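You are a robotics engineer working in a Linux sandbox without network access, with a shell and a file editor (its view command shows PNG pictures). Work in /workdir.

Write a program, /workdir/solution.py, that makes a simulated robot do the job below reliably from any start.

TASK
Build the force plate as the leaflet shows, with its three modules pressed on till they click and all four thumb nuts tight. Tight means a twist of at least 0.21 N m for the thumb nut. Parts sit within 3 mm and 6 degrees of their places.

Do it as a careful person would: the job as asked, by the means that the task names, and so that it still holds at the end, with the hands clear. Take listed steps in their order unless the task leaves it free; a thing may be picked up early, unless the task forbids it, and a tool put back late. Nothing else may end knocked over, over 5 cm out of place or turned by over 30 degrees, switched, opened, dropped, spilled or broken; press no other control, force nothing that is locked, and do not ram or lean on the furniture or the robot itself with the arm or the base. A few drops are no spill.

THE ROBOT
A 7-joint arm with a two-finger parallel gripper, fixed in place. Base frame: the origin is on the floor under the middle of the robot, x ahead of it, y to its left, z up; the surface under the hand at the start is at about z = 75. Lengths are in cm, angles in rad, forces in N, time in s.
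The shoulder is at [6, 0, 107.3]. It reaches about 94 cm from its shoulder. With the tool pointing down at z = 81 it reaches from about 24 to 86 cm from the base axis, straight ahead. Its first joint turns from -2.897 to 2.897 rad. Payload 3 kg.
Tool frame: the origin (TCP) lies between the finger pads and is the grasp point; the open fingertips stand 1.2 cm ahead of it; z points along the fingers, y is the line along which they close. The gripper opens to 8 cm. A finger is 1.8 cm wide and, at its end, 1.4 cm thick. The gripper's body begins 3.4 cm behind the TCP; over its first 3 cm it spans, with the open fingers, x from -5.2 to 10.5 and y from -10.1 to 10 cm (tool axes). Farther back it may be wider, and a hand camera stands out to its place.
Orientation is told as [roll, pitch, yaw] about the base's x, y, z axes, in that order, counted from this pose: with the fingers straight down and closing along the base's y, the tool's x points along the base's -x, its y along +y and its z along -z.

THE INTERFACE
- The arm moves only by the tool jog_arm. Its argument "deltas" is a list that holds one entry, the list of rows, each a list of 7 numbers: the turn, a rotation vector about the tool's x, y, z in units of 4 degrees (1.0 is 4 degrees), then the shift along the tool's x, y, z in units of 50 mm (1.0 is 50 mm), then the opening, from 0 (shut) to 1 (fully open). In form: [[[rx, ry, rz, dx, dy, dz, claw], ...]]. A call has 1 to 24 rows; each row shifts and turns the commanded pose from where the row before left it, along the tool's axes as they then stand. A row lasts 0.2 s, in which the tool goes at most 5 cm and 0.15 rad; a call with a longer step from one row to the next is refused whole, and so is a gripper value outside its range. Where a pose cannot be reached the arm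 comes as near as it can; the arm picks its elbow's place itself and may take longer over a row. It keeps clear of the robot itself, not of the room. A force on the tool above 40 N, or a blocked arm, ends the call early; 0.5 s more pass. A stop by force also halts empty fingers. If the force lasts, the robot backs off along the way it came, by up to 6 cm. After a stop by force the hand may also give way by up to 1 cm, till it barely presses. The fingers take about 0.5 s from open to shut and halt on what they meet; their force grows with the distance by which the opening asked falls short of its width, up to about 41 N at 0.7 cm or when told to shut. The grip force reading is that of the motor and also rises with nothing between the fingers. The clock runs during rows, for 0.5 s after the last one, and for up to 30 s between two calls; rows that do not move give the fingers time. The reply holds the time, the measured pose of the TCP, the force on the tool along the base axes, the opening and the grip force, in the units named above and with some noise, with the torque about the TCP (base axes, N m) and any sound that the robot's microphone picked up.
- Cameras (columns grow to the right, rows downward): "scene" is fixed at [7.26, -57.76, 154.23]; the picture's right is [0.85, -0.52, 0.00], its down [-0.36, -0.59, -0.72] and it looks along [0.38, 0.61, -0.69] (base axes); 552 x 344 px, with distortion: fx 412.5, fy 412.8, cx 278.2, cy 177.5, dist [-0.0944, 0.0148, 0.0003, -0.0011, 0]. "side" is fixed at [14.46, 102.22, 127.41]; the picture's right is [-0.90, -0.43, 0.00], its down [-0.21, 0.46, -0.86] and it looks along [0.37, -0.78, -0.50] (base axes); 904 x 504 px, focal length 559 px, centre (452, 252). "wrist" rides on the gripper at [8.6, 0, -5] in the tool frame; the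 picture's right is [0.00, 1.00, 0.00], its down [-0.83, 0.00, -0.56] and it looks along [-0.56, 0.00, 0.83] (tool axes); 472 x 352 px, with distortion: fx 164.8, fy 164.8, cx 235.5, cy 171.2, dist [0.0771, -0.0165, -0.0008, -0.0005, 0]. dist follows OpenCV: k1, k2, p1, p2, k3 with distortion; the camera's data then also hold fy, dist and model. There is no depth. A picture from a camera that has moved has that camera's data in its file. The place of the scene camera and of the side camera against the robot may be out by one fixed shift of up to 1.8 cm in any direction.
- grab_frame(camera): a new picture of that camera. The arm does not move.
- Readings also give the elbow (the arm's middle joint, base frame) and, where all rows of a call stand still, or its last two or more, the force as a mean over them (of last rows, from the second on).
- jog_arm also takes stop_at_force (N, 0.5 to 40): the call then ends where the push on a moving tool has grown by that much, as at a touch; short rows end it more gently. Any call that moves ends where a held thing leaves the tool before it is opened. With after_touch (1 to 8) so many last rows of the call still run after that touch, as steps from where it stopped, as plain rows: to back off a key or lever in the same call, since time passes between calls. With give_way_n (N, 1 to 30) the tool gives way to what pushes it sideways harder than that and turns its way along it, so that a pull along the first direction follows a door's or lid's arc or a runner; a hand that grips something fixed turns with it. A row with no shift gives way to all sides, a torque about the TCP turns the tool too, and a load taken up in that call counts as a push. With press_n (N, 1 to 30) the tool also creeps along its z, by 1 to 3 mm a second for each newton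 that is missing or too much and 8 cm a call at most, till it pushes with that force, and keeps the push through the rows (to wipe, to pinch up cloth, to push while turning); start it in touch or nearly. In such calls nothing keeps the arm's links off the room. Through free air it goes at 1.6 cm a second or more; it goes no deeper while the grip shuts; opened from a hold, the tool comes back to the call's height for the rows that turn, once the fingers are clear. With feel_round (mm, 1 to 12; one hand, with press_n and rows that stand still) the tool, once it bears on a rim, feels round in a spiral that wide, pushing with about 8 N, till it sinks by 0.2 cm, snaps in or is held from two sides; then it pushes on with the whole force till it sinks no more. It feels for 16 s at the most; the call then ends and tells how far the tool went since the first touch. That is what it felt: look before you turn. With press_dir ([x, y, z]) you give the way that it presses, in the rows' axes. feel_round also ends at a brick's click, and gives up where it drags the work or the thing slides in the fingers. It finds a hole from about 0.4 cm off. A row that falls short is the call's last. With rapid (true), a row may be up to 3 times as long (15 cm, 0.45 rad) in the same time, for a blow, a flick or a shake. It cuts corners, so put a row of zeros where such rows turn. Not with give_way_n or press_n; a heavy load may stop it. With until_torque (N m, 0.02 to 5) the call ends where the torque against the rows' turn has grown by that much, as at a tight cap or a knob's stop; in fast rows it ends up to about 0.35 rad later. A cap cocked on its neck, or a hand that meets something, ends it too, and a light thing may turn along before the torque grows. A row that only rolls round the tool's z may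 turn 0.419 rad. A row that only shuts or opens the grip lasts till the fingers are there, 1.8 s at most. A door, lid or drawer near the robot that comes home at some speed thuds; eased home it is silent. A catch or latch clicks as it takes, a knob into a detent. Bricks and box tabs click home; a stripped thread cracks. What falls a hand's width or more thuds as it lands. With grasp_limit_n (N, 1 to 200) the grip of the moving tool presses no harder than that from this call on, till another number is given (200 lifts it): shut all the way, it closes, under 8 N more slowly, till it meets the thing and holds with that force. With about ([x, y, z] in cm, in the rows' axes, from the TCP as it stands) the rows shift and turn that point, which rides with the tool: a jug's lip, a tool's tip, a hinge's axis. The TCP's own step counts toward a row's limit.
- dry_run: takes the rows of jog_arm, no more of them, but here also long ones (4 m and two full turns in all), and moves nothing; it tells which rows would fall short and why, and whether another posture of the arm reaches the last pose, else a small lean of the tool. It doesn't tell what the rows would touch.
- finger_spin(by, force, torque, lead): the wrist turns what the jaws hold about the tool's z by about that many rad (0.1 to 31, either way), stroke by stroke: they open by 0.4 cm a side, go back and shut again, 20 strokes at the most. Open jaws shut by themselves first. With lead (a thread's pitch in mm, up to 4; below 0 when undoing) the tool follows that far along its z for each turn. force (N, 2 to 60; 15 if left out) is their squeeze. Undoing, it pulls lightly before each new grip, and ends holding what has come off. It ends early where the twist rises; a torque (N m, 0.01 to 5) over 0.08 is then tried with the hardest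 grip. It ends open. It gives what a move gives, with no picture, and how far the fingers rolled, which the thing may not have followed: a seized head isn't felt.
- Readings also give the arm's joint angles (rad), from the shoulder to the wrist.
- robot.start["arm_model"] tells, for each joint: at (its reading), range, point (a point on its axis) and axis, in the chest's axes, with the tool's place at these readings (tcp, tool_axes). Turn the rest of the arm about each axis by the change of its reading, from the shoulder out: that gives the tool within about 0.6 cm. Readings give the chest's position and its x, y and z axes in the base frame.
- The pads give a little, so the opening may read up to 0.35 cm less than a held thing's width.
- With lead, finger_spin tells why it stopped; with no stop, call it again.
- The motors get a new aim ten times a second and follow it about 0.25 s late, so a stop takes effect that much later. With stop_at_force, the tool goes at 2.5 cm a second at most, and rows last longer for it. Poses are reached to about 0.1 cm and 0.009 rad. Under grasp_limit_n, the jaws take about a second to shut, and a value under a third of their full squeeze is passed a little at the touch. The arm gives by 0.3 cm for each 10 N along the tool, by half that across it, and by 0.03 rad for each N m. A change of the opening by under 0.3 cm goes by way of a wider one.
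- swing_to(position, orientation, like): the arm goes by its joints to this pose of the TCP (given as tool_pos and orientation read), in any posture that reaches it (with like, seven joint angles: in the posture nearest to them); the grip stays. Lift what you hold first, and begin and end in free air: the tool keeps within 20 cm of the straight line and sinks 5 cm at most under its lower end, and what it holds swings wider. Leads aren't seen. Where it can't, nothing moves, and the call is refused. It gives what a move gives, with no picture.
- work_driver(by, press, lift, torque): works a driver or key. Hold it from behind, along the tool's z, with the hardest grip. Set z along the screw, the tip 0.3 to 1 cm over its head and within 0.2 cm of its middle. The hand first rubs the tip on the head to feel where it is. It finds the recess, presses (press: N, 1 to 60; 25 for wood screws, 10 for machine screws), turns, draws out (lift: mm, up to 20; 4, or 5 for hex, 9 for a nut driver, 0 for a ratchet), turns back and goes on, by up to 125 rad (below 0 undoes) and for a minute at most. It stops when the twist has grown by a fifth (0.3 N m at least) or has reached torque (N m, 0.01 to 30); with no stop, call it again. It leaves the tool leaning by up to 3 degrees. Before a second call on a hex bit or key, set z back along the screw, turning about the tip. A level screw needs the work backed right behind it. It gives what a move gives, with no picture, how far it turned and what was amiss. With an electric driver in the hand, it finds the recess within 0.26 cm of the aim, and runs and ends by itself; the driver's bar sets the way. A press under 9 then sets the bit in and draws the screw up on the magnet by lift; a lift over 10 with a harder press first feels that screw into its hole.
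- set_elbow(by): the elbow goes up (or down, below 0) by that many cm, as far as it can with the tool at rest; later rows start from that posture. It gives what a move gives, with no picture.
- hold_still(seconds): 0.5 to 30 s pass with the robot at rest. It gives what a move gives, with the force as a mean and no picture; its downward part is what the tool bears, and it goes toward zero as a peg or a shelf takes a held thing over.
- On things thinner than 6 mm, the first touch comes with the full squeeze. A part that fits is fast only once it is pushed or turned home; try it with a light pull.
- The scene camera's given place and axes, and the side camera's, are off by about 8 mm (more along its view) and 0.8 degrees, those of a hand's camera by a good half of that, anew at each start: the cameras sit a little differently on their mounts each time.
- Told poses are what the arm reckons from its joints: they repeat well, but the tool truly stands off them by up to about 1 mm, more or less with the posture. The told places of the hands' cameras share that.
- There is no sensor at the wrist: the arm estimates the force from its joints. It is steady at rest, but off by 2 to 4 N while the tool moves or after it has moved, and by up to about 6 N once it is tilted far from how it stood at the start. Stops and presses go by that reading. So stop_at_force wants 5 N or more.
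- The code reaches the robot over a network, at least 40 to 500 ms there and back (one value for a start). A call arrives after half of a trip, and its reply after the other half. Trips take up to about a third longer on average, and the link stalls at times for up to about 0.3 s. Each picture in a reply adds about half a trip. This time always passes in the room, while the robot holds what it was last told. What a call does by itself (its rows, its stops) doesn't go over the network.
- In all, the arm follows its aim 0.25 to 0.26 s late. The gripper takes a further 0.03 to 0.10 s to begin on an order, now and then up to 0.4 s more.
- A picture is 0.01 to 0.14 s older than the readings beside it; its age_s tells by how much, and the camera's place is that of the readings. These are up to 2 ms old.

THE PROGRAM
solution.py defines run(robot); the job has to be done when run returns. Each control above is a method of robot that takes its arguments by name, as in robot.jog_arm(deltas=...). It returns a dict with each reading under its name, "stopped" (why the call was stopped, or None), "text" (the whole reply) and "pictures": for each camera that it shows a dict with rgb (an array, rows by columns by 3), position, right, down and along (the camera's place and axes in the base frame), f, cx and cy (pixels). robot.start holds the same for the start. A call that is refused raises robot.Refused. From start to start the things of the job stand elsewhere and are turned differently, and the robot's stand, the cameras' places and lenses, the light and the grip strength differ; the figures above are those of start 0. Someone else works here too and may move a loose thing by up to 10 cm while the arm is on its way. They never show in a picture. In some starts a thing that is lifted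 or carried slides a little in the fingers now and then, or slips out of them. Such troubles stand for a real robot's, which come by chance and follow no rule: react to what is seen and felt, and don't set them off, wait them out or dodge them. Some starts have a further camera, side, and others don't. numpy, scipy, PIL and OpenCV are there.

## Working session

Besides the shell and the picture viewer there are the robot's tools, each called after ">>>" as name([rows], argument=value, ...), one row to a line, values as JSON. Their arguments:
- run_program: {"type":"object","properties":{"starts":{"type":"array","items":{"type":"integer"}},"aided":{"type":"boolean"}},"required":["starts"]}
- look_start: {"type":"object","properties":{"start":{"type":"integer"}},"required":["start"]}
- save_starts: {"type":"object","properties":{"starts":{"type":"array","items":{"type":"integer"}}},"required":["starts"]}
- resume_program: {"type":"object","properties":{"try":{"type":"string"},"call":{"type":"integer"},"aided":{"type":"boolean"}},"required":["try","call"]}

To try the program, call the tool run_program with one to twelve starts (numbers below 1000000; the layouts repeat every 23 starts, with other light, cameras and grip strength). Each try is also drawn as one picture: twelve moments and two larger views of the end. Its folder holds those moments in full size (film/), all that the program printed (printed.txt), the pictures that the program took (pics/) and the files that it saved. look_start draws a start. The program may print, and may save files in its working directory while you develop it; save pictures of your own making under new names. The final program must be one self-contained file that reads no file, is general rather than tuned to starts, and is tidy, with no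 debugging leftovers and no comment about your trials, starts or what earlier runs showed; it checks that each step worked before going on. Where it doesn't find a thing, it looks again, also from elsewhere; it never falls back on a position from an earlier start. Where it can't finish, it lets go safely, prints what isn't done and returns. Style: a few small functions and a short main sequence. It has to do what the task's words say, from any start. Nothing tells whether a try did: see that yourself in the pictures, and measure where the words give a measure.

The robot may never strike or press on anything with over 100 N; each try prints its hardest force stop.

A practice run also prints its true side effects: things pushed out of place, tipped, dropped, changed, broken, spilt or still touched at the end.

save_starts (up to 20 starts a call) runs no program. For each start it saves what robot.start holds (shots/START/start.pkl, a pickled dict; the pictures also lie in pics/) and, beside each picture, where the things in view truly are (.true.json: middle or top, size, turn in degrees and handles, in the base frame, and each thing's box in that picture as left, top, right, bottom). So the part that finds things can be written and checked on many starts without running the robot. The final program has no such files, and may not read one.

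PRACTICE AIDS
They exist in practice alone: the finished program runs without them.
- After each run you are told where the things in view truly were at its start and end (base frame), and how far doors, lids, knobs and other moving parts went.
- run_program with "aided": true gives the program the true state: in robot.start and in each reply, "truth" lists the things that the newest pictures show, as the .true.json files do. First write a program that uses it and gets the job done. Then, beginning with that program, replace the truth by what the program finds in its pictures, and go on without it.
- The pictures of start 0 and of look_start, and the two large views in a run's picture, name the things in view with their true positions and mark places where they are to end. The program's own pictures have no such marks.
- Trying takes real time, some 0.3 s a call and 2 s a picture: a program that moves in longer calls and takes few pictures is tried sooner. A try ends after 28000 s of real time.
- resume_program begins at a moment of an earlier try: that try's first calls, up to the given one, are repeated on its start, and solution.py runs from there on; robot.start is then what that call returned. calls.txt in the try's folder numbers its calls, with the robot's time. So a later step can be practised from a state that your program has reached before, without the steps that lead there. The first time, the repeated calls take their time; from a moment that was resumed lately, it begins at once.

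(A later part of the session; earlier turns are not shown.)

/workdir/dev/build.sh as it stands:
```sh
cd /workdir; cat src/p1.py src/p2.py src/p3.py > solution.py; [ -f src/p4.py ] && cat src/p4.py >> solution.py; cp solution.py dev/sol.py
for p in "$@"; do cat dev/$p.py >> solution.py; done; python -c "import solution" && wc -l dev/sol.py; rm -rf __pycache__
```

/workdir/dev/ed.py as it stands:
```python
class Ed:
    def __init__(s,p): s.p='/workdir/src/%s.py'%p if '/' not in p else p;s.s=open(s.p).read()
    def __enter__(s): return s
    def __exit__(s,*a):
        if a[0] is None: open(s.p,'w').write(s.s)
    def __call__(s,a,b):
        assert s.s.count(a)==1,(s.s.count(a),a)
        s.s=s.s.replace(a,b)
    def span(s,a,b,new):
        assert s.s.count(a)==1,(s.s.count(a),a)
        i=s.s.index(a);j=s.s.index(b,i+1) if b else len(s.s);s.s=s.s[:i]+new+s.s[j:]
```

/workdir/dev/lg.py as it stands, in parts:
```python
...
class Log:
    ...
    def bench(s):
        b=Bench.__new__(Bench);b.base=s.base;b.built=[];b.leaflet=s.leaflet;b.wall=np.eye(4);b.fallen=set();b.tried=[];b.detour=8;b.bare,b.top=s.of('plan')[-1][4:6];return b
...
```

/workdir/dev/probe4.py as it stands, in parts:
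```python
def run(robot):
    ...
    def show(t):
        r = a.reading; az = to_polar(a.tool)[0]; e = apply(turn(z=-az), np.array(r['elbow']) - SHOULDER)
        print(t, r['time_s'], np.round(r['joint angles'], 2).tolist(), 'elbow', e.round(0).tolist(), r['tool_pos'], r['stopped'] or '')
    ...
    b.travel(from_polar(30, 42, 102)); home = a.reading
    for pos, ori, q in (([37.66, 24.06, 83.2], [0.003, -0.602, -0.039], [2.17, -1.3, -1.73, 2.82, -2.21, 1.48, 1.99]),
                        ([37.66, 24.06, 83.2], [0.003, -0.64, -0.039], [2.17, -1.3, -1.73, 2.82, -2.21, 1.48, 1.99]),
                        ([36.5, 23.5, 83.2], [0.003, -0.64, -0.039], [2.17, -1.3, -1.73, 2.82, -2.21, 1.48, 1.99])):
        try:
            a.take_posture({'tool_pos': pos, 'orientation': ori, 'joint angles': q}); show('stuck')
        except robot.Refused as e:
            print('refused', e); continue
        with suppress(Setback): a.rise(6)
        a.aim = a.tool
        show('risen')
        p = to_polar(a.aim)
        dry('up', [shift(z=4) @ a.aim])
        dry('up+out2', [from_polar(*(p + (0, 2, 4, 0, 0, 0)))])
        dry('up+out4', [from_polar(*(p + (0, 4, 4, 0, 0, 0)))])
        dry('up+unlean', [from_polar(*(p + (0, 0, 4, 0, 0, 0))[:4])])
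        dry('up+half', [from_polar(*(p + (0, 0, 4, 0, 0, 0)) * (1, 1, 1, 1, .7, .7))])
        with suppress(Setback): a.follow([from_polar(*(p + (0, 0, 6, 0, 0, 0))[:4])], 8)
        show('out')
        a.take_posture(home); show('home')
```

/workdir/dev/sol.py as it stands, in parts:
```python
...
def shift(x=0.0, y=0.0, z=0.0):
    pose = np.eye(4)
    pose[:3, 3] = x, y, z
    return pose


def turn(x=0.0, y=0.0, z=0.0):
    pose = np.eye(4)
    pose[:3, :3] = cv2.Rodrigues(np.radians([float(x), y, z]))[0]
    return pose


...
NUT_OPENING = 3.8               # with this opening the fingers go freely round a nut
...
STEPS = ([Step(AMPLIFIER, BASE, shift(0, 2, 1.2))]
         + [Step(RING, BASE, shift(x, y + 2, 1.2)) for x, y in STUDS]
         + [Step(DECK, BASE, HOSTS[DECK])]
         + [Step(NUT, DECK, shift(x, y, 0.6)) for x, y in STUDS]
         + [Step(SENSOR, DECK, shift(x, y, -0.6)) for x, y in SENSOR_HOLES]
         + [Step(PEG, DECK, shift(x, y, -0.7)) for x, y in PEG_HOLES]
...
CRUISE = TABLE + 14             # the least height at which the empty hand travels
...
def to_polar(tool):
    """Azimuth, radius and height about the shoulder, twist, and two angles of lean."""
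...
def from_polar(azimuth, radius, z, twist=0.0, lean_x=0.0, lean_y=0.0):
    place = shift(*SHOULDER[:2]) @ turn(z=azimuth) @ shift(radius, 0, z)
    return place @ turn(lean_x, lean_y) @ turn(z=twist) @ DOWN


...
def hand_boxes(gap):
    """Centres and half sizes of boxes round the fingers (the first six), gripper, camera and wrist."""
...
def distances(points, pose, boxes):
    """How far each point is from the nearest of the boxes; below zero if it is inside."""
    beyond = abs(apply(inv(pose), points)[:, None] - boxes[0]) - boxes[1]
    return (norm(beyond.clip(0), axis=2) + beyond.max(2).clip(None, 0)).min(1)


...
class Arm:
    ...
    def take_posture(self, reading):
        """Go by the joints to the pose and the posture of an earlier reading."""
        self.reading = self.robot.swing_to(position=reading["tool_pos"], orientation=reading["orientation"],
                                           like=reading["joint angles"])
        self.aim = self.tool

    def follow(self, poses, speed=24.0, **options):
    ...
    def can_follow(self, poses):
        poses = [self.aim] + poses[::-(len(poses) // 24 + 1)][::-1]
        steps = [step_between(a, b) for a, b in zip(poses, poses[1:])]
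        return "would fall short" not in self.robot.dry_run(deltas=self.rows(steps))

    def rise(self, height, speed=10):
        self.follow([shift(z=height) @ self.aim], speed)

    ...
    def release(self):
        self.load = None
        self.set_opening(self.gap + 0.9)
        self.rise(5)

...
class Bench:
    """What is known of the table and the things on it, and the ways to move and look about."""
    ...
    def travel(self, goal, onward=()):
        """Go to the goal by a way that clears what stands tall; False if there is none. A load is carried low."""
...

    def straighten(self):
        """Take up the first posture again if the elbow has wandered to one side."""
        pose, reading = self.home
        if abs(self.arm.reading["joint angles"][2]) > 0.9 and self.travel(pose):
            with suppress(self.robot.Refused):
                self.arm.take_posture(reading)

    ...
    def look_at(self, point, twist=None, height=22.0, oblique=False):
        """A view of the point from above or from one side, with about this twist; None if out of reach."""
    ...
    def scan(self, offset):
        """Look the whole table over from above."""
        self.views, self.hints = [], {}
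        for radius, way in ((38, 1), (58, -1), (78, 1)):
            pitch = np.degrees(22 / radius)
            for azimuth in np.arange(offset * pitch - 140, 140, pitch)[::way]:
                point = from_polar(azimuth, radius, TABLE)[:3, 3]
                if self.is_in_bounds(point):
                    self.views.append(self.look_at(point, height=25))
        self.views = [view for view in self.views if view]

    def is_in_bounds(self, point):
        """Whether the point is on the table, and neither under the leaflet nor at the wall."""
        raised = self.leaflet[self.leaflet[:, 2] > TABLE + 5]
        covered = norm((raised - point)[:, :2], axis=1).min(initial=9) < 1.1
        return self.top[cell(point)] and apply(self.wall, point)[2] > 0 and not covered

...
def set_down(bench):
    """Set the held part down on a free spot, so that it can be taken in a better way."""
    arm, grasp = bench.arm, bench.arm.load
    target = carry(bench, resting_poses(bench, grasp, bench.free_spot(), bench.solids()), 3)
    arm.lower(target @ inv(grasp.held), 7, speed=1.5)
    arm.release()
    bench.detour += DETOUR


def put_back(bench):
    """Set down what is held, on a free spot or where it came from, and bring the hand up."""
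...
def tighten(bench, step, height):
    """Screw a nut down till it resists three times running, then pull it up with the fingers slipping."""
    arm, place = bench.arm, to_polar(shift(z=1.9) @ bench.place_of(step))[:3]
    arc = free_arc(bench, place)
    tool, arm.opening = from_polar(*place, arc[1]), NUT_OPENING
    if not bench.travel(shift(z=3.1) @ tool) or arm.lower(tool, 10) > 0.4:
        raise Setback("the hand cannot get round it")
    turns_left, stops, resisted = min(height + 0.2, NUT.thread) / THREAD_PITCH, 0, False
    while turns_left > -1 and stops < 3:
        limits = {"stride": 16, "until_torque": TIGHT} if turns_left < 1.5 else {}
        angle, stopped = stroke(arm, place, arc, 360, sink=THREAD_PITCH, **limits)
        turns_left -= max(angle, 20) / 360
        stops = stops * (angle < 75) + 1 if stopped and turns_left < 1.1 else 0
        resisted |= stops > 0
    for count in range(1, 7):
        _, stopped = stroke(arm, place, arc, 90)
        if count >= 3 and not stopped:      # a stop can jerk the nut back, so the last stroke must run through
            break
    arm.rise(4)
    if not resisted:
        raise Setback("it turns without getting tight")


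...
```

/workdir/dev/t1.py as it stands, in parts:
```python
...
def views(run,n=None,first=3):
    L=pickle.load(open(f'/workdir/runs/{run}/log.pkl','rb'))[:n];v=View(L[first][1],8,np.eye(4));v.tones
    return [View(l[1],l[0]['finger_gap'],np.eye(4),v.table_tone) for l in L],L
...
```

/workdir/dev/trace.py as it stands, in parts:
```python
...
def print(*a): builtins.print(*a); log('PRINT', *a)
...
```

```bash
cd /workdir/dev; cat > /tmp/e.py <<'E'
from ed import Ed
with Ed('p3') as e:
    e('''    def straighten(self):
        """Take up the first posture again if the elbow has wandered to one side."""
        pose, reading = self.home
        if abs(self.arm.reading["joint angles"][2]) > 0.9 and self.travel(pose):
''','''    def unfold(self):
        """Slant the hand up and away from the robot, which frees an arm that is too folded to rise straight."""
        arm, start, solids = self.arm, to_polar(self.arm.aim), np.vstack([self.solids(), self.leaflet])
        for outward in (1, 2, 3):
            poses = [from_polar(*(start + (0, k * outward, 2 * k, 0, 0, 0))) for k in range(1, 6)]
            if all(distances(solids, pose, hand_boxes(8)).min() > 0.2 for pose in poses) and arm.can_follow(poses):
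                return not arm.follow(poses, speed=6)
        return False

    def straighten(self):
        """Take up the first posture again if the elbow has wandered to one side."""
        (pose, reading), wandered = self.home, abs(self.arm.reading["joint angles"][2]) > 0.9
        if wandered and (self.travel(pose) or self.unfold() and self.travel(pose)):
''')
    e('''                if self.is_in_bounds(point):
                    self.views.append(self.look_at(point, height=25))
        self.views = [view for view in self.views if view]
''','''                if self.is_in_bounds(point) and (view := self.look_at(point, height=25)):
                    self.views.append(view)
''')
with Ed('p4') as e:
    e('''    arm.release()
    arm.rise(max(CRUISE - arm.aim[2, 3], 0))
''','''    with suppress(Setback):
        arm.release()
        arm.rise(max(CRUISE - arm.aim[2, 3], 0))
''')
    e('''    tool, arm.opening = from_polar(*place, arc[1]), NUT_OPENING
''','''    tool, arm.opening = from_polar(*place, arc[1]), NUT_OPENING
    bench.straighten()
''')
s=open('probe4.py').read()
s=s[:s.index("        with suppress(Setback): a.rise(6)")]+'''        b.home = (from_polar(30, 42, 102), home); b.base = shift(45.1, 19.7, 75) @ turn(z=-92); b.built = STEPS[:19]
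        for k in range(4):
            try:
                if k: put_back(b); show('put back')
                b.straighten(); show('straightened')
                if abs(a.reading['joint angles'][2]) < .9: break
            except Setback as e: print(e); show('setback')
        a.take_posture(home)
_unfold = Bench.unfold
def unfold(s):
    r = _unfold(s); print('unfold', r, s.arm.reading['tool_pos']); return r
Bench.unfold = unfold
'''
open('probe4.py','w').write(s)
E
PYTHONPATH=. python /tmp/e.py; bash build.sh probe4
```

```text
1672 dev/sol.py
```

>>> run_program(starts=[146])

```text
start 146: the program ran to its end; ended at 38 s after 23 calls; force stops 0; side effects: none; picture: runs/045_start146/film.png
truly, at the start (base frame, cm): force plate base middle [45.2, 19.7, 77.6], turned -92.0 degrees; load ring middle [66.6, -17.2, 76.1], turned -19.0 degrees; load ring middle [58.9, -30.1, 76.1], turned -174.0 degrees; load ring middle [73.6, -11.2, 76.1], turned 87.0 degrees; load ring middle [53.7, -4.2, 76.1], turned -70.0 degrees; deck plate middle [47.5, 60.2, 78.1], turned 163.0 degrees; fence peg middle [58.4, 7.6, 76.8], turned 96.0 degrees; fence peg middle [35.9, -20.0, 76.8], turned 76.0 degrees; fence peg middle [54.8, -12.8, 76.8], turned -125.0 degrees; fence peg middle [49.0, -2.9, 76.8], turned 159.0 degrees; vibration sensor middle [45.3, -22.9, 77.1], turned -107.0 degrees; vibration sensor middle [40.2, -28.7, 77.1], turned 149.0 degrees; backing board middle [41.5, 68.3, 75.6], turned 17.0 degrees; pine test piece middle [40.5, 42.3, 77.2], turned 86.0 degrees; amplifier module middle [30.1, 26.3, 75.9], turned -61.0 degrees; battery module middle [34.2, -31.8, 76.5], turned -3.0 degrees
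truly, at the end (base frame, cm): force plate base middle [45.2, 19.7, 77.6], turned -92.0 degrees; load ring middle [66.6, -17.2, 76.1], turned -19.0 degrees; load ring middle [58.9, -30.1, 76.1], turned -174.0 degrees; load ring middle [73.6, -11.2, 76.1], turned 87.0 degrees; load ring middle [53.7, -4.2, 76.1], turned -70.0 degrees; deck plate middle [47.5, 60.2, 78.1], turned 163.0 degrees; fence peg middle [58.4, 7.6, 76.8], turned 96.0 degrees; fence peg middle [35.9, -20.0, 76.8], turned 76.0 degrees; fence peg middle [54.8, -12.8, 76.8], turned -125.0 degrees; fence peg middle [49.0, -2.9, 76.8], turned 159.0 degrees; vibration sensor middle [45.3, -22.9, 77.1], turned -107.0 degrees; vibration sensor middle [40.2, -28.7, 77.1], turned 149.0 degrees; backing board middle [41.5, 68.3, 75.6], turned 17.0 degrees; pine test piece middle [40.5, 42.3, 77.2], turned 86.0 degrees; amplifier module middle [30.1, 26.3, 75.9], turned -61.0 degrees; battery module middle [34.2, -31.8, 76.5], turned -3.0 degrees
stuck 6.8 [2.15, -1.39, -1.75, 2.83, -2.26, 1.54, 1.94] elbow [6.0, -32.0, 4.0] [37.63, 24.09, 83.19] 
straightened 12.4 [0.82, -0.33, -0.29, 2.55, -0.12, 0.92, 0.1] elbow [-2.0, -3.0, 32.0] [42.35, 21.15, 102.01] 
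stuck 16.9 [2.15, -1.42, -1.76, 2.84, -2.32, 1.59, 1.94] elbow [6.0, -32.0, 3.0] [37.61, 24.13, 83.21] 
unfold True [41.62, 27.16, 93.22]
straightened 24.6 [0.83, -0.33, -0.3, 2.55, -0.12, 0.92, 0.1] elbow [-2.0, -3.0, 32.0] [42.32, 21.16, 102.0] 
stuck 29.1 [2.12, -1.42, -1.77, 2.88, -2.33, 1.6, 1.96] elbow [5.0, -32.0, 3.0] [36.49, 23.49, 83.21] 
unfold True [40.44, 26.54, 93.24]
straightened 36.8 [0.82, -0.34, -0.29, 2.56, -0.12, 0.91, 0.1] elbow [-2.0, -3.0, 32.0] [42.27, 21.12, 101.95]
```

```bash
cd /workdir/dev
bash build.sh trace; awk 'length>120' sol.py
```

```text
1672 dev/sol.py
```

>>> run_program(starts=[135,136,137,138,139,140,141,142,143,144,145,147])

```text
start 135: the program ran to its end; ended at 1291 s after 813 calls; force stops 0; side effects: none; picture: runs/046_start135/film.png
truly, at the start (base frame, cm): force plate base middle [38.9, 46.0, 77.6], turned -45.0 degrees; load ring middle [56.3, 51.1, 76.1], turned -101.0 degrees; load ring middle [48.1, 60.4, 76.1], turned 38.0 degrees; load ring middle [79.8, 16.4, 76.1], turned 74.0 degrees; load ring middle [52.5, 14.0, 76.1], turned 8.0 degrees; deck plate middle [16.1, 70.4, 77.9], turned 48.0 degrees; fence peg middle [54.4, 34.2, 76.8], turned -100.0 degrees; fence peg middle [52.0, 22.7, 76.8], turned 102.0 degrees; fence peg middle [46.2, 17.5, 76.8], turned -73.0 degrees; fence peg middle [65.0, 2.1, 76.8], turned 80.0 degrees; vibration sensor middle [70.8, 17.9, 77.1], turned 142.0 degrees; vibration sensor middle [65.8, 24.3, 77.1], turned 175.0 degrees; backing board middle [16.3, 67.5, 75.6], turned 114.0 degrees; pine test piece middle [27.4, 35.2, 77.2], turned -72.0 degrees; amplifier module middle [60.1, 20.0, 75.9], turned 75.0 degrees; battery module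 middle [41.8, 24.1, 76.5], turned -39.0 degrees
truly, at the end (base frame, cm): force plate base middle [38.7, 45.8, 77.6], turned -45.0 degrees; load ring middle [50.5, 42.8, 77.3], turned -87.0 degrees; load ring middle [35.7, 57.7, 77.3], turned 82.0 degrees; load ring middle [29.8, 51.7, 77.3], turned 118.0 degrees; load ring middle [44.5, 36.8, 77.3], turned 36.0 degrees; deck plate middle [40.2, 47.3, 80.0], turned -45.0 degrees; fence peg middle [39.8, 52.0, 79.5], turned -84.0 degrees; fence peg middle [35.5, 47.7, 79.5], turned 130.0 degrees; fence peg middle [40.5, 42.6, 79.5], turned -28.0 degrees; fence peg middle [44.9, 46.9, 79.5], turned 124.0 degrees; vibration sensor middle [32.7, 54.7, 79.9], turned -102.0 degrees; vibration sensor middle [47.6, 39.9, 79.9], turned 101.0 degrees; backing board middle [40.2, 47.3, 79.6], turned 135.0 degrees; pine test piece middle [40.3, 47.3, 82.4], turned -45.0 degrees; amplifier module middle [40.1, 47.2, 77.1], turned 135.0 degrees; battery module middle [30.5, 43.7, 77.8], turned -46.0 degrees
amplifier module: it is not seen where it was; trying again
The force plate is built.

start 136: the program ran to its end; ended at 1613 s after 892 calls; force stops 1, the hardest at 40 N; side effects: none; picture: runs/046_start136/film.png
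truly, at the start (base frame, cm): force plate base middle [34.4, 52.9, 77.6], turned -51.0 degrees; load ring middle [33.4, 29.9, 76.1], turned 82.0 degrees; load ring middle [39.7, 17.2, 76.1], turned -177.0 degrees; load ring middle [55.5, 34.0, 76.1], turned 3.0 degrees; load ring middle [55.9, 14.6, 76.1], turned -63.0 degrees; deck plate middle [11.9, 73.8, 77.5], turned 31.0 degrees; fence peg middle [61.1, 45.3, 76.8], turned -36.0 degrees; fence peg middle [77.2, 35.7, 76.8], turned 152.0 degrees; fence peg middle [81.2, 31.8, 76.8], turned 24.0 degrees; fence peg middle [47.3, 40.6, 76.8], turned 144.0 degrees; vibration sensor middle [60.6, 8.4, 77.1], turned -103.0 degrees; vibration sensor middle [50.3, 9.4, 77.1], turned 94.0 degrees; backing board middle [10.5, 64.2, 75.6], turned 165.0 degrees; pine test piece middle [25.5, 36.6, 77.2], turned 101.0 degrees; amplifier module middle [62.3, 25.2, 75.9], turned -33.0 degrees; battery module middle [47.4, 23.6, 76.5], turned 120.0 degrees
truly, at the end (base frame, cm): force plate base middle [34.3, 52.9, 77.6], turned -51.0 degrees; load ring middle [32.6, 65.0, 77.3], turned 90.0 degrees; load ring middle [45.7, 48.6, 77.3], turned -153.0 degrees; load ring middle [39.2, 43.4, 77.3], turned 27.0 degrees; load ring middle [26.1, 59.6, 77.3], turned -4.0 degrees; deck plate middle [35.8, 54.1, 80.0], turned -51.0 degrees; fence peg middle [36.0, 58.9, 79.5], turned 35.0 degrees; fence peg middle [31.2, 55.0, 79.5], turned 144.0 degrees; fence peg middle [40.5, 53.3, 79.5], turned 38.0 degrees; fence peg middle [35.7, 49.4, 79.5], turned 151.0 degrees; vibration sensor middle [29.2, 62.3, 79.9], turned 11.0 degrees; vibration sensor middle [42.4, 46.0, 79.9], turned -154.0 degrees; backing board middle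 [35.9, 54.1, 79.6], turned 128.0 degrees; pine test piece middle [35.9, 54.0, 82.4], turned 130.0 degrees; amplifier module middle [35.9, 54.1, 77.1], turned -51.0 degrees; battery module middle [26.0, 51.6, 77.8], turned 129.0 degrees
deck plate: it slipped out of the fingers; trying again
deck plate: it slipped out of the fingers; trying again
fence peg: it slipped out of the fingers; trying again
solution.py:1702: UserWarning: Gimbal lock detected. Setting third angle to zero since it is not possible to uniquely determine all angles.
  try: f(*a, **k)
backing board: it slipped out of the fingers; trying again
The force plate is built.

start 137: the program ran to its end; ended at 659 s after 454 calls; force stops 0; side effects: force ring1 on the floor; picture: runs/046_start137/film.png
truly, at the start (base frame, cm): force plate base middle [37.2, 44.4, 77.6], turned -42.0 degrees; load ring middle [63.4, 49.6, 76.1], turned -59.0 degrees; load ring middle [25.1, 33.3, 76.1], turned 75.0 degrees; load ring middle [75.1, 6.3, 76.1], turned -137.0 degrees; load ring middle [52.2, 8.2, 76.1], turned -116.0 degrees; deck plate middle [21.2, 69.3, 77.1], turned 44.0 degrees; fence peg middle [46.5, 27.9, 76.8], turned 30.0 degrees; fence peg middle [68.9, 42.4, 76.8], turned -147.0 degrees; fence peg middle [45.2, 57.9, 76.8], turned -155.0 degrees; fence peg middle [71.5, 16.9, 76.8], turned 116.0 degrees; vibration sensor middle [70.6, 9.5, 77.1], turned -114.0 degrees; vibration sensor middle [73.6, 12.9, 77.1], turned 76.0 degrees; backing board middle [0.7, 76.8, 75.6], turned -41.0 degrees; pine test piece middle [9.5, 52.2, 77.2], turned 118.0 degrees; amplifier module middle [20.1, 53.5, 75.9], turned -35.0 degrees; battery module middle [67.9, 4.9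, 76.5], turned 166.0 degrees
truly, at the end (base frame, cm): force plate base middle [37.2, 44.4, 77.6], turned -42.0 degrees; load ring middle [43.5, 35.7, 77.3], turned -20.0 degrees; load ring middle [11.9, 25.7, 1.1], turned 88.0 degrees; load ring middle [27.9, 49.8, 77.3], turned -27.0 degrees; load ring middle [33.5, 56.1, 77.3], turned -65.0 degrees; deck plate middle [21.2, 69.3, 77.1], turned 44.0 degrees; fence peg middle [46.5, 27.9, 76.8], turned 30.0 degrees; fence peg middle [68.9, 42.4, 76.8], turned -147.0 degrees; fence peg middle [45.2, 57.9, 76.8], turned -155.0 degrees; fence peg middle [71.5, 16.9, 76.8], turned 116.0 degrees; vibration sensor middle [70.6, 9.5, 77.1], turned -114.0 degrees; vibration sensor middle [73.6, 12.9, 77.1], turned 76.0 degrees; backing board middle [0.7, 76.8, 75.6], turned -41.0 degrees; pine test piece middle [9.5, 52.2, 77.2], turned 118.0 degrees; amplifier module middle [38.5, 45.9, 77.1], turned -42.0 degrees; battery module middle [67.9, 4.9, 76.5], turned 166.0 degrees
amplifier module: it is not seen where it was; trying again
load ring: it slipped out of the fingers; trying again
solution.py:1702: UserWarning: Gimbal lock detected. Setting third angle to zero since it is not possible to uniquely determine all angles.
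  try: f(*a, **k)
Stopped: no load ring was found. Not done: load ring, deck plate, thumb nut, thumb nut, thumb nut, thumb nut, vibration sensor, vibration sensor, fence peg, fence peg, fence peg, fence peg, backing board, pine test piece, battery module, radio module

start 138: the program ran to its end; ended at 1244 s after 736 calls; force stops 0; side effects: none; picture: runs/046_start138/film.png
truly, at the start (base frame, cm): force plate base middle [55.0, 15.0, 77.6], turned -90.0 degrees; load ring middle [38.4, 26.0, 76.1], turned 18.0 degrees; load ring middle [80.0, -16.0, 76.1], turned -154.0 degrees; load ring middle [52.9, -25.6, 76.1], turned 19.0 degrees; load ring middle [46.0, -3.2, 76.1], turned 159.0 degrees; deck plate middle [62.2, 59.4, 77.6], turned -171.0 degrees; fence peg middle [69.3, -32.6, 76.8], turned -155.0 degrees; fence peg middle [57.4, -15.1, 76.8], turned -173.0 degrees; fence peg middle [68.7, 26.2, 76.8], turned 63.0 degrees; fence peg middle [70.1, 2.8, 76.8], turned 33.0 degrees; vibration sensor middle [73.3, -19.3, 77.1], turned -149.0 degrees; vibration sensor middle [77.9, -25.0, 77.1], turned -26.0 degrees; backing board middle [42.0, 60.8, 75.6], turned -57.0 degrees; pine test piece middle [47.5, 39.2, 77.2], turned -48.0 degrees; amplifier module middle [37.6, -1.6, 75.9], turned 19.0 degrees; battery module middle [37.7, 6.6, 76.5], turned 21.0 degrees
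truly, at the end (base frame, cm): force plate base middle [54.7, 15.0, 77.6], turned -91.0 degrees; load ring middle [61.0, 25.5, 77.3], turned 2.0 degrees; load ring middle [60.8, 4.5, 77.3], turned -109.0 degrees; load ring middle [52.5, 4.5, 77.3], turned 45.0 degrees; load ring middle [52.6, 25.5, 77.3], turned -172.0 degrees; deck plate middle [56.7, 15.0, 80.0], turned 90.0 degrees; fence peg middle [59.8, 18.6, 79.5], turned -96.0 degrees; fence peg middle [53.7, 11.5, 79.5], turned -127.0 degrees; fence peg middle [53.7, 18.7, 79.5], turned 63.0 degrees; fence peg middle [59.8, 11.4, 79.5], turned 65.0 degrees; vibration sensor middle [56.7, 4.5, 79.9], turned 136.0 degrees; vibration sensor middle [56.7, 25.6, 79.9], turned 77.0 degrees; backing board middle [56.7, 15.0, 79.6], turned -90.0 degrees; pine test piece middle [56.7, 14.9, 82.4], turned -91.0 degrees; amplifier module middle [56.7, 15.0, 77.1], turned 89.0 degrees; battery module middle [47.5, 19.3, 77.8], turned -91.0 degrees
The force plate is built.

start 139: the program ran to its end; ended at 1234 s after 746 calls; force stops 0; side effects: none; picture: runs/046_start139/film.png
truly, at the start (base frame, cm): force plate base middle [42.1, 46.2, 77.6], turned -46.0 degrees; load ring middle [64.8, 3.3, 76.1], turned 105.0 degrees; load ring middle [60.2, 12.4, 76.1], turned -44.0 degrees; load ring middle [45.6, 14.3, 76.1], turned 130.0 degrees; load ring middle [65.1, 21.7, 76.1], turned -12.0 degrees; deck plate middle [19.2, 74.4, 78.2], turned -175.0 degrees; fence peg middle [57.9, 50.9, 76.8], turned -136.0 degrees; fence peg middle [83.8, 27.6, 76.8], turned 111.0 degrees; fence peg middle [76.3, 36.7, 76.8], turned -76.0 degrees; fence peg middle [88.5, 16.7, 76.8], turned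 -151.0 degrees; vibration sensor middle [68.0, 9.2, 77.1], turned -141.0 degrees; vibration sensor middle [61.5, 40.7, 77.1], turned 16.0 degrees; backing board middle [10.8, 53.4, 75.6], turned 162.0 degrees; pine test piece middle [28.5, 37.6, 77.2], turned 149.0 degrees; amplifier module middle [56.6, 23.6, 75.9], turned -176.0 degrees; battery module middle [42.0, 20.4, 76.5], turned -72.0 degrees
truly, at the end (base frame, cm): force plate base middle [41.9, 46.1, 77.6], turned -46.0 degrees; load ring middle [53.7, 43.0, 77.3], turned 149.0 degrees; load ring middle [47.6, 37.0, 77.3], turned -13.0 degrees; load ring middle [39.0, 58.0, 77.3], turned 128.0 degrees; load ring middle [33.0, 52.1, 77.3], turned 32.0 degrees; deck plate middle [43.4, 47.5, 80.0], turned 134.0 degrees; fence peg middle [43.7, 42.9, 79.5], turned -77.0 degrees; fence peg middle [48.1, 47.1, 79.5], turned -23.0 degrees; fence peg middle [38.7, 48.0, 79.5], turned -74.0 degrees; fence peg middle [43.0, 52.2, 79.5], turned 59.0 degrees; vibration sensor middle [36.0, 55.0, 79.9], turned -9.0 degrees; vibration sensor middle [50.7, 40.0, 79.9], turned -89.0 degrees; backing board middle [43.5, 47.5, 79.6], turned 135.0 degrees; pine test piece middle [43.5, 47.5, 82.4], turned 134.0 degrees; amplifier module middle [43.3, 47.5, 77.1], turned -46.0 degrees; battery module middle [33.7, 44.0, 77.8], turned -45.0 degrees
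The force plate is built.

start 140: the program ran to its end; ended at 1759 s after 1004 calls; force stops 3, the hardest at 40 N; side effects: none; picture: runs/046_start140/film.png
truly, at the start (base frame, cm): force plate base middle [37.3, 39.5, 77.6], turned 137.0 degrees; load ring middle [79.6, 27.7, 76.1], turned -172.0 degrees; load ring middle [63.6, 37.5, 76.1], turned -127.0 degrees; load ring middle [83.4, 35.6, 76.1], turned -152.0 degrees; load ring middle [62.7, -10.3, 76.1], turned -63.0 degrees; deck plate middle [20.0, 76.7, 77.6], turned 164.0 degrees; fence peg middle [70.9, 6.2, 76.8], turned -54.0 degrees; fence peg middle [48.5, 24.6, 76.8], turned -2.0 degrees; fence peg middle [48.4, 18.8, 76.8], turned -173.0 degrees; fence peg middle [45.6, 22.0, 76.8], turned 12.0 degrees; vibration sensor middle [54.7, 25.8, 77.1], turned 24.0 degrees; vibration sensor middle [60.6, 12.5, 77.1], turned 5.0 degrees; backing board middle [5.7, 72.4, 75.6], turned 39.0 degrees; pine test piece middle [12.7, 47.5, 77.2], turned -7.0 degrees; amplifier module middle [57.7, 43.6, 75.9], turned -11.0 degrees; battery module middle [61.4, 5.3, 76.5], turned 71.0 degrees
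truly, at the end (base frame, cm): force plate base middle [37.0, 39.4, 77.6], turned 136.0 degrees; load ring middle [25.1, 42.1, 77.3], turned 162.0 degrees; load ring middle [30.8, 48.2, 77.3], turned -76.0 degrees; load ring middle [40.3, 27.7, 77.3], turned -61.0 degrees; load ring middle [46.0, 33.8, 77.3], turned -6.0 degrees; deck plate middle [35.6, 37.9, 80.0], turned 136.0 degrees; fence peg middle [40.4, 37.6, 79.5], turned -9.0 degrees; fence peg middle [35.1, 42.6, 79.5], turned 133.0 degrees; fence peg middle [36.1, 33.2, 79.5], turned -140.0 degrees; fence peg middle [30.9, 38.2, 79.5], turned 30.0 degrees; vibration sensor middle [43.2, 30.6, 79.9], turned -134.0 degrees; vibration sensor middle [28.0, 45.2, 79.9], turned 134.0 degrees; backing board middle [35.6, 37.9, 79.6], turned -44.0 degrees; pine test piece middle [35.7, 37.9, 82.4], turned -45.0 degrees; amplifier module middle [35.6, 37.9, 77.1], turned 136.0 degrees; battery module middle [45.1, 41.8, 77.8], turned -43.0 degrees
amplifier module: it is not seen where it was; trying again
load ring: it slipped out of the fingers; trying again
thumb nut: it slipped out of the fingers; trying again
vibration sensor: it slipped out of the fingers; trying again
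vibration sensor: it slipped out of the fingers; trying again
The force plate is built.

start 141: the program ran to its end; ended at 516 s after 363 calls; force stops 0; side effects: none; picture: runs/046_start141/film.png
truly, at the start (base frame, cm): force plate base middle [48.6, 43.7, 77.6], turned -38.0 degrees; load ring middle [40.9, 25.3, 76.1], turned 77.0 degrees; load ring middle [46.4, 19.8, 76.1], turned -138.0 degrees; load ring middle [85.8, 34.8, 76.1], turned -107.0 degrees; load ring middle [72.3, 7.4, 76.1], turned 154.0 degrees; deck plate middle [23.9, 71.9, 78.0], turned -111.0 degrees; fence peg middle [67.5, 22.2, 76.8], turned -131.0 degrees; fence peg middle [31.8, 27.2, 76.8], turned 57.0 degrees; fence peg middle [65.0, 47.1, 76.8], turned 143.0 degrees; fence peg middle [71.3, 15.1, 76.8], turned 155.0 degrees; vibration sensor middle [56.8, 4.7, 77.1], turned -136.0 degrees; vibration sensor middle [62.7, 30.9, 77.1], turned 97.0 degrees; backing board middle [21.8, 52.5, 75.6], turned 143.0 degrees; pine test piece middle [9.9, 48.7, 77.2], turned -30.0 degrees; amplifier module middle [61.4, 23.8, 75.9], turned -72.0 degrees; battery module middle [78.1, 0.3, 76.5], turned 25.0 degrees
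truly, at the end (base frame, cm): force plate base middle [48.6, 43.7, 77.6], turned -38.0 degrees; load ring middle [44.1, 55.1, 77.3], turned 39.0 degrees; load ring middle [55.5, 35.6, 77.3], turned -121.0 degrees; load ring middle [84.8, 40.4, 76.1], turned -109.0 degrees; load ring middle [39.0, 48.4, 77.3], turned -155.0 degrees; deck plate middle [23.9, 71.9, 78.0], turned -111.0 degrees; fence peg middle [67.5, 22.2, 76.8], turned -131.0 degrees; fence peg middle [31.6, 27.3, 76.8], turned 57.0 degrees; fence peg middle [65.0, 47.1, 76.8], turned 143.0 degrees; fence peg middle [71.3, 15.1, 76.8], turned 155.0 degrees; vibration sensor middle [56.8, 4.7, 77.1], turned -136.0 degrees; vibration sensor middle [62.7, 30.9, 77.1], turned 97.0 degrees; backing board middle [21.8, 52.5, 75.6], turned 143.0 degrees; pine test piece middle [9.9, 48.7, 77.2], turned -30.0 degrees; amplifier module middle [49.8, 45.3, 77.1], turned -38.0 degrees; battery module middle [78.1, 0.3, 76.5], turned 25.0 degrees
load ring: it slipped out of the fingers; trying again
load ring: it is not seen where it was; trying again
load ring: it is out of reach; trying again
load ring: it is out of reach; trying again
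load ring: it is out of reach; trying again
load ring: it is out of reach; trying again
load ring: it is out of reach; trying again
load ring: it is out of reach; trying again
load ring: it is out of reach; trying again
load ring: it is out of reach; trying again
load ring: it is out of reach; trying again
load ring: it is out of reach; trying again
load ring: it is out of reach; trying again
load ring: it is out of reach; trying again
load ring: it is out of reach; trying again
Stopped: the load ring could not be put in place. Not done: load ring, deck plate, thumb nut, thumb nut, thumb nut, thumb nut, vibration sensor, vibration sensor, fence peg, fence peg, fence peg, fence peg, backing board, pine test piece, battery module, radio module

start 142: the program ran to its end; ended at 1824 s after 999 calls; force stops 1, the hardest at 40 N; side effects: none; picture: runs/046_start142/film.png
truly, at the start (base frame, cm): force plate base middle [33.6, 51.7, 77.6], turned -45.0 degrees; load ring middle [18.2, 47.1, 76.1], turned -9.0 degrees; load ring middle [25.0, 36.2, 76.1], turned 64.0 degrees; load ring middle [58.2, 15.0, 76.1], turned 104.0 degrees; load ring middle [54.1, 8.2, 76.1], turned -66.0 degrees; deck plate middle [-5.2, 76.1, 76.6], turned 53.0 degrees; fence peg middle [31.9, 25.8, 76.8], turned 106.0 degrees; fence peg middle [62.5, 45.5, 76.8], turned -45.0 degrees; fence peg middle [51.5, 55.0, 76.8], turned -157.0 degrees; fence peg middle [65.7, 25.0, 76.8], turned -46.0 degrees; vibration sensor middle [39.5, 18.9, 77.1], turned -63.0 degrees; vibration sensor middle [56.8, 35.3, 75.9], turned 126.0 degrees; backing board middle [2.7, 62.2, 75.6], turned -145.0 degrees; pine test piece middle [14.4, 60.2, 77.2], turned 53.0 degrees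; amplifier module middle [52.8, 25.2, 75.9], turned -18.0 degrees; battery module middle [69.8, 45.1, 76.5], turned -81.0 degrees
truly, at the end (base frame, cm): force plate base middle [33.5, 51.6, 77.6], turned -45.0 degrees; load ring middle [24.6, 57.5, 77.3], turned -74.0 degrees; load ring middle [30.6, 63.3, 77.3], turned 114.0 degrees; load ring middle [39.3, 42.6, 77.3], turned 133.0 degrees; load ring middle [45.3, 48.5, 77.3], turned -59.0 degrees; deck plate middle [35.0, 53.0, 80.0], turned -45.0 degrees; fence peg middle [35.4, 48.3, 79.5], turned 136.0 degrees; fence peg middle [30.4, 53.4, 79.5], turned -16.0 degrees; fence peg middle [34.7, 57.7, 79.5], turned -111.0 degrees; fence peg middle [39.7, 52.6, 79.5], turned -15.0 degrees; vibration sensor middle [27.6, 60.5, 79.9], turned 43.0 degrees; vibration sensor middle [42.4, 45.6, 79.9], turned -162.0 degrees; backing board middle [35.0, 53.1, 79.6], turned 135.0 degrees; pine test piece middle [35.1, 53.0, 82.4], turned 135.0 degrees; amplifier module middle [34.9, 53.0, 77.1], turned 135.0 degrees; battery module middle [25.3, 49.4, 77.7], turned -45.0 degrees
amplifier module: it is not seen where it was; trying again
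amplifier module: it slipped out of the fingers; trying again
load ring: it slipped out of the fingers; trying again
load ring: it slipped out of the fingers; trying again
load ring: it slipped out of the fingers; trying again
solution.py:1702: UserWarning: Gimbal lock detected. Setting third angle to zero since it is not possible to uniquely determine all angles.
  try: f(*a, **k)
thumb nut: it slipped out of the fingers; trying again
The force plate is built.

start 143: the program ran to its end; ended at 2593 s after 1342 calls; force stops 0; side effects: none; picture: runs/046_start143/film.png
truly, at the start (base frame, cm): force plate base middle [50.2, 49.7, 77.6], turned -45.0 degrees; load ring middle [40.3, 29.6, 76.1], turned -24.0 degrees; load ring middle [91.4, 13.1, 76.1], turned 141.0 degrees; load ring middle [74.6, 18.5, 76.1], turned 88.0 degrees; load ring middle [71.3, 4.9, 76.1], turned -141.0 degrees; deck plate middle [13.0, 76.5, 76.6], turned 103.0 degrees; fence peg middle [73.2, 49.3, 76.8], turned 159.0 degrees; fence peg middle [69.6, 55.2, 76.8], turned 82.0 degrees; fence peg middle [64.9, 21.3, 76.8], turned 23.0 degrees; fence peg middle [63.2, 10.6, 76.8], turned 48.0 degrees; vibration sensor middle [65.6, 53.7, 77.1], turned 13.0 degrees; vibration sensor middle [53.5, 18.7, 77.1], turned 170.0 degrees; backing board middle [28.7, 59.9, 75.6], turned 50.0 degrees; pine test piece middle [54.2, 66.6, 77.2], turned -46.0 degrees; amplifier module middle [39.2, 38.8, 75.9], turned 176.0 degrees; battery module middle [73.3, 10.8, 76.5], turned 117.0 degrees
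truly, at the end (base frame, cm): force plate base middle [50.1, 49.6, 77.6], turned -45.0 degrees; load ring middle [47.1, 61.4, 77.3], turned 21.0 degrees; load ring middle [55.9, 40.6, 77.3], turned -39.0 degrees; load ring middle [41.1, 55.4, 77.3], turned 133.0 degrees; load ring middle [61.9, 46.5, 77.3], turned -96.0 degrees; deck plate middle [51.5, 51.0, 80.0], turned -45.0 degrees; fence peg middle [70.7, 22.4, 75.7], turned 0.0 degrees; fence peg middle [46.7, 51.4, 79.5], turned -62.0 degrees; fence peg middle [51.1, 55.7, 79.5], turned 73.0 degrees; fence peg middle [51.9, 46.3, 79.5], turned 118.0 degrees; vibration sensor middle [58.9, 43.6, 79.9], turned -43.0 degrees; vibration sensor middle [44.1, 58.4, 79.9], turned -80.0 degrees; backing board middle [28.7, 59.9, 75.6], turned 50.0 degrees; pine test piece middle [54.2, 66.6, 77.2], turned -46.0 degrees; amplifier module middle [51.5, 51.0, 77.1], turned 136.0 degrees; battery module middle [73.3, 10.8, 76.5], turned 117.0 degrees
thumb nut: it slipped out of the fingers; trying again
fence peg: it slipped out of the fingers; trying again
solution.py:1702: UserWarning: Gimbal lock detected. Setting third angle to zero since it is not possible to uniquely determine all angles.
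  try: f(*a, **k)
Stopped: the fence peg could not be put in place. Not done: fence peg, backing board, pine test piece, battery module, radio module

start 144: the program ran to its end; ended at 1249 s after 769 calls; force stops 0; side effects: none; picture: runs/046_start144/film.png
truly, at the start (base frame, cm): force plate base middle [38.2, 46.6, 77.6], turned -48.0 degrees; load ring middle [55.6, 16.1, 76.1], turned 161.0 degrees; load ring middle [37.7, 18.3, 76.1], turned 156.0 degrees; load ring middle [61.3, 1.7, 76.1], turned 175.0 degrees; load ring middle [69.3, 10.2, 76.1], turned 159.0 degrees; deck plate middle [24.4, 73.7, 77.6], turned 22.0 degrees; fence peg middle [51.0, 9.3, 76.8], turned -9.0 degrees; fence peg middle [51.9, 51.9, 76.8], turned 174.0 degrees; fence peg middle [79.0, 32.8, 76.8], turned 159.0 degrees; fence peg middle [57.8, 21.5, 76.8], turned 29.0 degrees; vibration sensor middle [92.8, 19.2, 77.1], turned -81.0 degrees; vibration sensor middle [74.3, 33.8, 75.9], turned -53.0 degrees; backing board middle [12.2, 53.9, 75.6], turned 51.0 degrees; pine test piece middle [28.7, 33.0, 77.2], turned -70.0 degrees; amplifier module middle [46.6, 15.2, 75.9], turned 134.0 degrees; battery module middle [37.4, 26.3, 76.5], turned -45.0 degrees
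truly, at the end (base frame, cm): force plate base middle [38.1, 46.6, 77.6], turned -48.0 degrees; load ring middle [43.5, 37.4, 77.3], turned -170.0 degrees; load ring middle [49.6, 43.0, 77.3], turned 168.0 degrees; load ring middle [29.5, 53.0, 77.3], turned -114.0 degrees; load ring middle [35.7, 58.6, 77.3], turned -147.0 degrees; deck plate middle [39.6, 48.0, 80.0], turned -48.0 degrees; fence peg middle [39.5, 52.7, 79.5], turned 51.0 degrees; fence peg middle [44.2, 47.3, 79.5], turned -175.0 degrees; fence peg middle [34.9, 48.6, 79.5], turned -82.0 degrees; fence peg middle [39.7, 43.3, 79.5], turned 84.0 degrees; vibration sensor middle [46.5, 40.2, 79.9], turned 116.0 degrees; vibration sensor middle [32.5, 55.8, 79.9], turned 163.0 degrees; backing board middle [39.6, 47.9, 79.6], turned 133.0 degrees; pine test piece middle [39.7, 48.1, 82.4], turned -48.0 degrees; amplifier module middle [39.6, 48.0, 77.1], turned 132.0 degrees; battery module middle [29.8, 44.9, 77.8], turned -48.0 degrees
The force plate is built.

start 145: the program ran to its end; ended at 1316 s after 837 calls; force stops 1, the hardest at 40 N; side effects: none; picture: runs/046_start145/film.png
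truly, at the start (base frame, cm): force plate base middle [35.4, 49.5, 77.6], turned -45.0 degrees; load ring middle [56.9, 30.1, 76.1], turned -108.0 degrees; load ring middle [30.8, 31.6, 76.1], turned -6.0 degrees; load ring middle [45.4, 20.3, 76.1], turned -167.0 degrees; load ring middle [70.7, 15.6, 76.1], turned -9.0 degrees; deck plate middle [20.4, 82.6, 77.4], turned -148.0 degrees; fence peg middle [39.1, 63.4, 76.8], turned 137.0 degrees; fence peg middle [48.1, 10.7, 76.8], turned -160.0 degrees; fence peg middle [59.3, 47.9, 75.7], turned -53.0 degrees; fence peg middle [51.1, 25.9, 76.8], turned -115.0 degrees; vibration sensor middle [68.7, 40.2, 77.1], turned 31.0 degrees; vibration sensor middle [53.0, 53.8, 77.1], turned -151.0 degrees; backing board middle [-2.0, 70.0, 75.6], turned 103.0 degrees; pine test piece middle [11.5, 61.6, 77.2], turned -86.0 degrees; amplifier module middle [24.3, 37.3, 75.9], turned -141.0 degrees; battery module middle [65.4, 23.2, 76.5], turned 0.0 degrees
truly, at the end (base frame, cm): force plate base middle [35.2, 49.4, 77.6], turned -45.0 degrees; load ring middle [32.3, 61.3, 77.3], turned -79.0 degrees; load ring middle [26.3, 55.4, 77.3], turned 23.0 degrees; load ring middle [41.0, 40.4, 77.3], turned -168.0 degrees; load ring middle [47.0, 46.3, 77.3], turned 20.0 degrees; deck plate middle [36.7, 50.8, 80.0], turned 135.0 degrees; fence peg middle [37.0, 46.1, 79.5], turned -165.0 degrees; fence peg middle [41.4, 50.4, 79.5], turned -115.0 degrees; fence peg middle [32.0, 51.2, 79.5], turned 1.0 degrees; fence peg middle [36.3, 55.5, 79.5], turned -73.0 degrees; vibration sensor middle [29.2, 58.2, 79.9], turned 148.0 degrees; vibration sensor middle [44.0, 43.4, 79.9], turned -1.0 degrees; backing board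 middle [36.6, 50.9, 79.6], turned 135.0 degrees; pine test piece middle [36.7, 50.9, 82.4], turned -45.0 degrees; amplifier module middle [36.7, 50.8, 77.1], turned -45.0 degrees; battery module middle [27.1, 47.3, 77.8], turned -45.0 degrees
fence peg: the fingers did not get a good hold; trying again
solution.py:1702: UserWarning: Gimbal lock detected. Setting third angle to zero since it is not possible to uniquely determine all angles.
  try: f(*a, **k)
The force plate is built.

start 147: the program ran to its end; ended at 1317 s after 749 calls; force stops 2, the hardest at 40 N; side effects: none; picture: runs/046_start147/film.png
truly, at the start (base frame, cm): force plate base middle [56.0, 26.0, 77.6], turned -89.0 degrees; load ring middle [58.0, -1.6, 76.1], turned 94.0 degrees; load ring middle [70.1, 27.4, 76.1], turned 14.0 degrees; load ring middle [50.0, -2.5, 76.1], turned -42.0 degrees; load ring middle [42.5, -12.9, 76.1], turned -78.0 degrees; deck plate middle [48.1, 72.3, 77.8], turned -18.0 degrees; fence peg middle [59.6, -9.3, 76.8], turned 19.0 degrees; fence peg middle [36.9, 26.4, 76.8], turned -143.0 degrees; fence peg middle [73.4, 10.3, 76.8], turned 62.0 degrees; fence peg middle [74.2, 17.9, 76.8], turned 117.0 degrees; vibration sensor middle [39.8, 11.8, 77.1], turned 26.0 degrees; vibration sensor middle [67.6, -25.9, 77.1], turned -123.0 degrees; backing board middle [44.3, 68.2, 75.6], turned -99.0 degrees; pine test piece middle [47.8, 50.3, 77.2], turned -118.0 degrees; amplifier module middle [39.2, 34.7, 75.9], turned 42.0 degrees; battery module middle [51.4, -13.7, 76.5], turned -6.0 degrees
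truly, at the end (base frame, cm): force plate base middle [55.7, 25.9, 77.6], turned -90.0 degrees; load ring middle [61.9, 36.5, 77.3], turned 126.0 degrees; load ring middle [62.0, 15.5, 77.3], turned 59.0 degrees; load ring middle [53.5, 36.4, 77.3], turned -12.0 degrees; load ring middle [53.6, 15.4, 77.3], turned -47.0 degrees; deck plate middle [57.8, 26.0, 80.0], turned -90.0 degrees; fence peg middle [54.7, 29.5, 79.5], turned 64.0 degrees; fence peg middle [60.8, 29.6, 79.5], turned -156.0 degrees; fence peg middle [60.9, 22.4, 79.5], turned 93.0 degrees; fence peg middle [54.8, 22.3, 79.5], turned -139.0 degrees; vibration sensor middle [57.9, 15.5, 79.9], turned 99.0 degrees; vibration sensor middle [57.7, 36.4, 79.9], turned -3.0 degrees; backing board middle [57.8, 25.9, 79.6], turned -90.0 degrees; pine test piece middle [57.8, 26.0, 82.4], turned -90.0 degrees; amplifier module middle [57.7, 25.9, 77.1], turned 90.0 degrees; battery module middle [48.3, 30.1, 77.7], turned -90.0 degrees
The force plate is built.
```

```bash
cd /workdir
f=runs/046_start143/out.txt; n=$(grep -n "^MOUNT 15" $f | cut -d: -f1); tail -n +$n $f | grep -E "^(FOUND|PLAN|PRINT|SET_DOWN)" | cut -c1-120 | head -44
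```

```text
FOUND fence peg [72.74, 49.23, 75.69] [9.6, 90.0, 0.0]
PLAN fence peg 56 cost 15.1 [35.0, 85.0, 76.6, 157.4, -11.5, -27.7] open 4.1 STAGE
SET_DOWN 15  t 1278.5 real 2017 call 764
FOUND fence peg [56.65, 23.73, 75.76] [-154.0, 90.0, 0.0]
PLAN fence peg 2125 cost 0.0 [27.5, 54.2, 76.3, 126.5, -0.0, 0.0] open 3.0 STAGE
SET_DOWN 15  t 1344.4 real 2093 call 794
FOUND fence peg [67.02, 19.47, 75.77] [-90.0, 90.0, 0.0]
PLAN fence peg 1825 cost 0.0 [20.1, 65.0, 76.3, 69.9, 0.0, 0.0] open 3.0 STAGE
SET_DOWN 15  t 1416.2 real 2174 call 824
FOUND fence peg [56.46, 22.58, 75.76] [-90.8, 90.0, 0.0]
PLAN fence peg 1727 cost 0.0 [26.8, 56.5, 76.3, 64.0, 0.0, 0.0] open 3.0 STAGE
SET_DOWN 15  t 1484.3 real 2249 call 854
FOUND fence peg [68.96, 20.62, 75.76] [-89.0, 90.0, 0.0]
PLAN fence peg 1793 cost 0.0 [20.5, 67.3, 76.3, 68.6, -0.0, -0.0] open 3.0 STAGE
SET_DOWN 15  t 1557.8 real 2328 call 884
FOUND fence peg [57.03, 21.57, 75.77] [-90.2, 90.0, 0.0]
PLAN fence peg 1946 cost 1.6 [25.6, 56.6, 76.6, 64.6, -18.1, 8.6] open 3.0 STAGE
SET_DOWN 15  t 1631.2 real 2409 call 914
FOUND fence peg [69.06, 20.44, 75.73] [-91.4, 90.0, 0.0]
PLAN fence peg 1529 cost 1.8 [20.3, 67.2, 76.3, -108.9, 0.0, 0.0] open 3.0 STAGE
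SET_DOWN 15  t 1710.6 real 2486 call 945
FOUND fence peg [58.96, 22.78, 75.74] [-149.4, 90.0, 0.0]
PLAN fence peg 2008 cost 0.0 [25.7, 56.0, 76.3, 123.7, -0.0, 0.0] open 3.0 STAGE
SET_DOWN 15  t 1775.7 real 2554 call 974
FOUND fence peg [69.96, 20.56, 75.76] [-90.4, 90.0, 0.0]
PLAN fence peg 1726 cost 2.4 [20.1, 68.1, 76.6, 70.2, -28.2, 10.2] open 3.0 STAGE
SET_DOWN 15  t 1849.3 real 2628 call 1004
FOUND fence peg [57.96, 21.6, 75.73] [-90.3, 90.0, 0.0]
PLAN fence peg 1849 cost 0.8 [25.3, 57.4, 76.5, 65.0, 9.1, -4.2] open 3.0 STAGE
SET_DOWN 15  t 1913.9 real 2688 call 1034
FOUND fence peg [68.99, 20.48, 75.77] [-90.6, 90.0, 0.0]
PLAN fence peg 1758 cost 3.0 [19.5, 66.8, 76.4, -18.9, -0.0, 0.0] open 5.2 STAGE
SET_DOWN 15  t 1990.5 real 2761 call 1065
FOUND fence peg [59.11, 22.81, 75.74] [-150.2, 90.0, 0.0]
PLAN fence peg 1836 cost 0.1 [25.6, 56.1, 76.3, -55.4, -0.0, 0.0] open 3.0 STAGE
SET_DOWN 15  t 2058.4 real 2827 call 1095
FOUND fence peg [71.14, 21.77, 75.75] [-149.7, 90.0, 0.0]
PLAN fence peg 2030 cost 0.0 [20.4, 66.8, 76.3, 129.4, -0.0, 0.0] open 3.0 STAGE
SET_DOWN 15  t 2123.7 real 2895 call 1124
FOUND fence peg [56.96, 22.45, 75.77] [-90.0, 90.0, 0.0]
PLAN fence peg 1776 cost 2.4 [26.4, 56.9, 76.3, -116.5, -0.0, -0.0] open 3.0 STAGE
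SET_DOWN 15  t 2196.0 real 2965 call 1155
FOUND fence peg [71.16, 20.87, 75.76] [-119.1, 90.0, 0.0]
PLAN fence peg 1492 cost 0.0 [20.2, 67.9, 76.3, 99.0, -0.0, 0.0] open 3.0 STAGE
```

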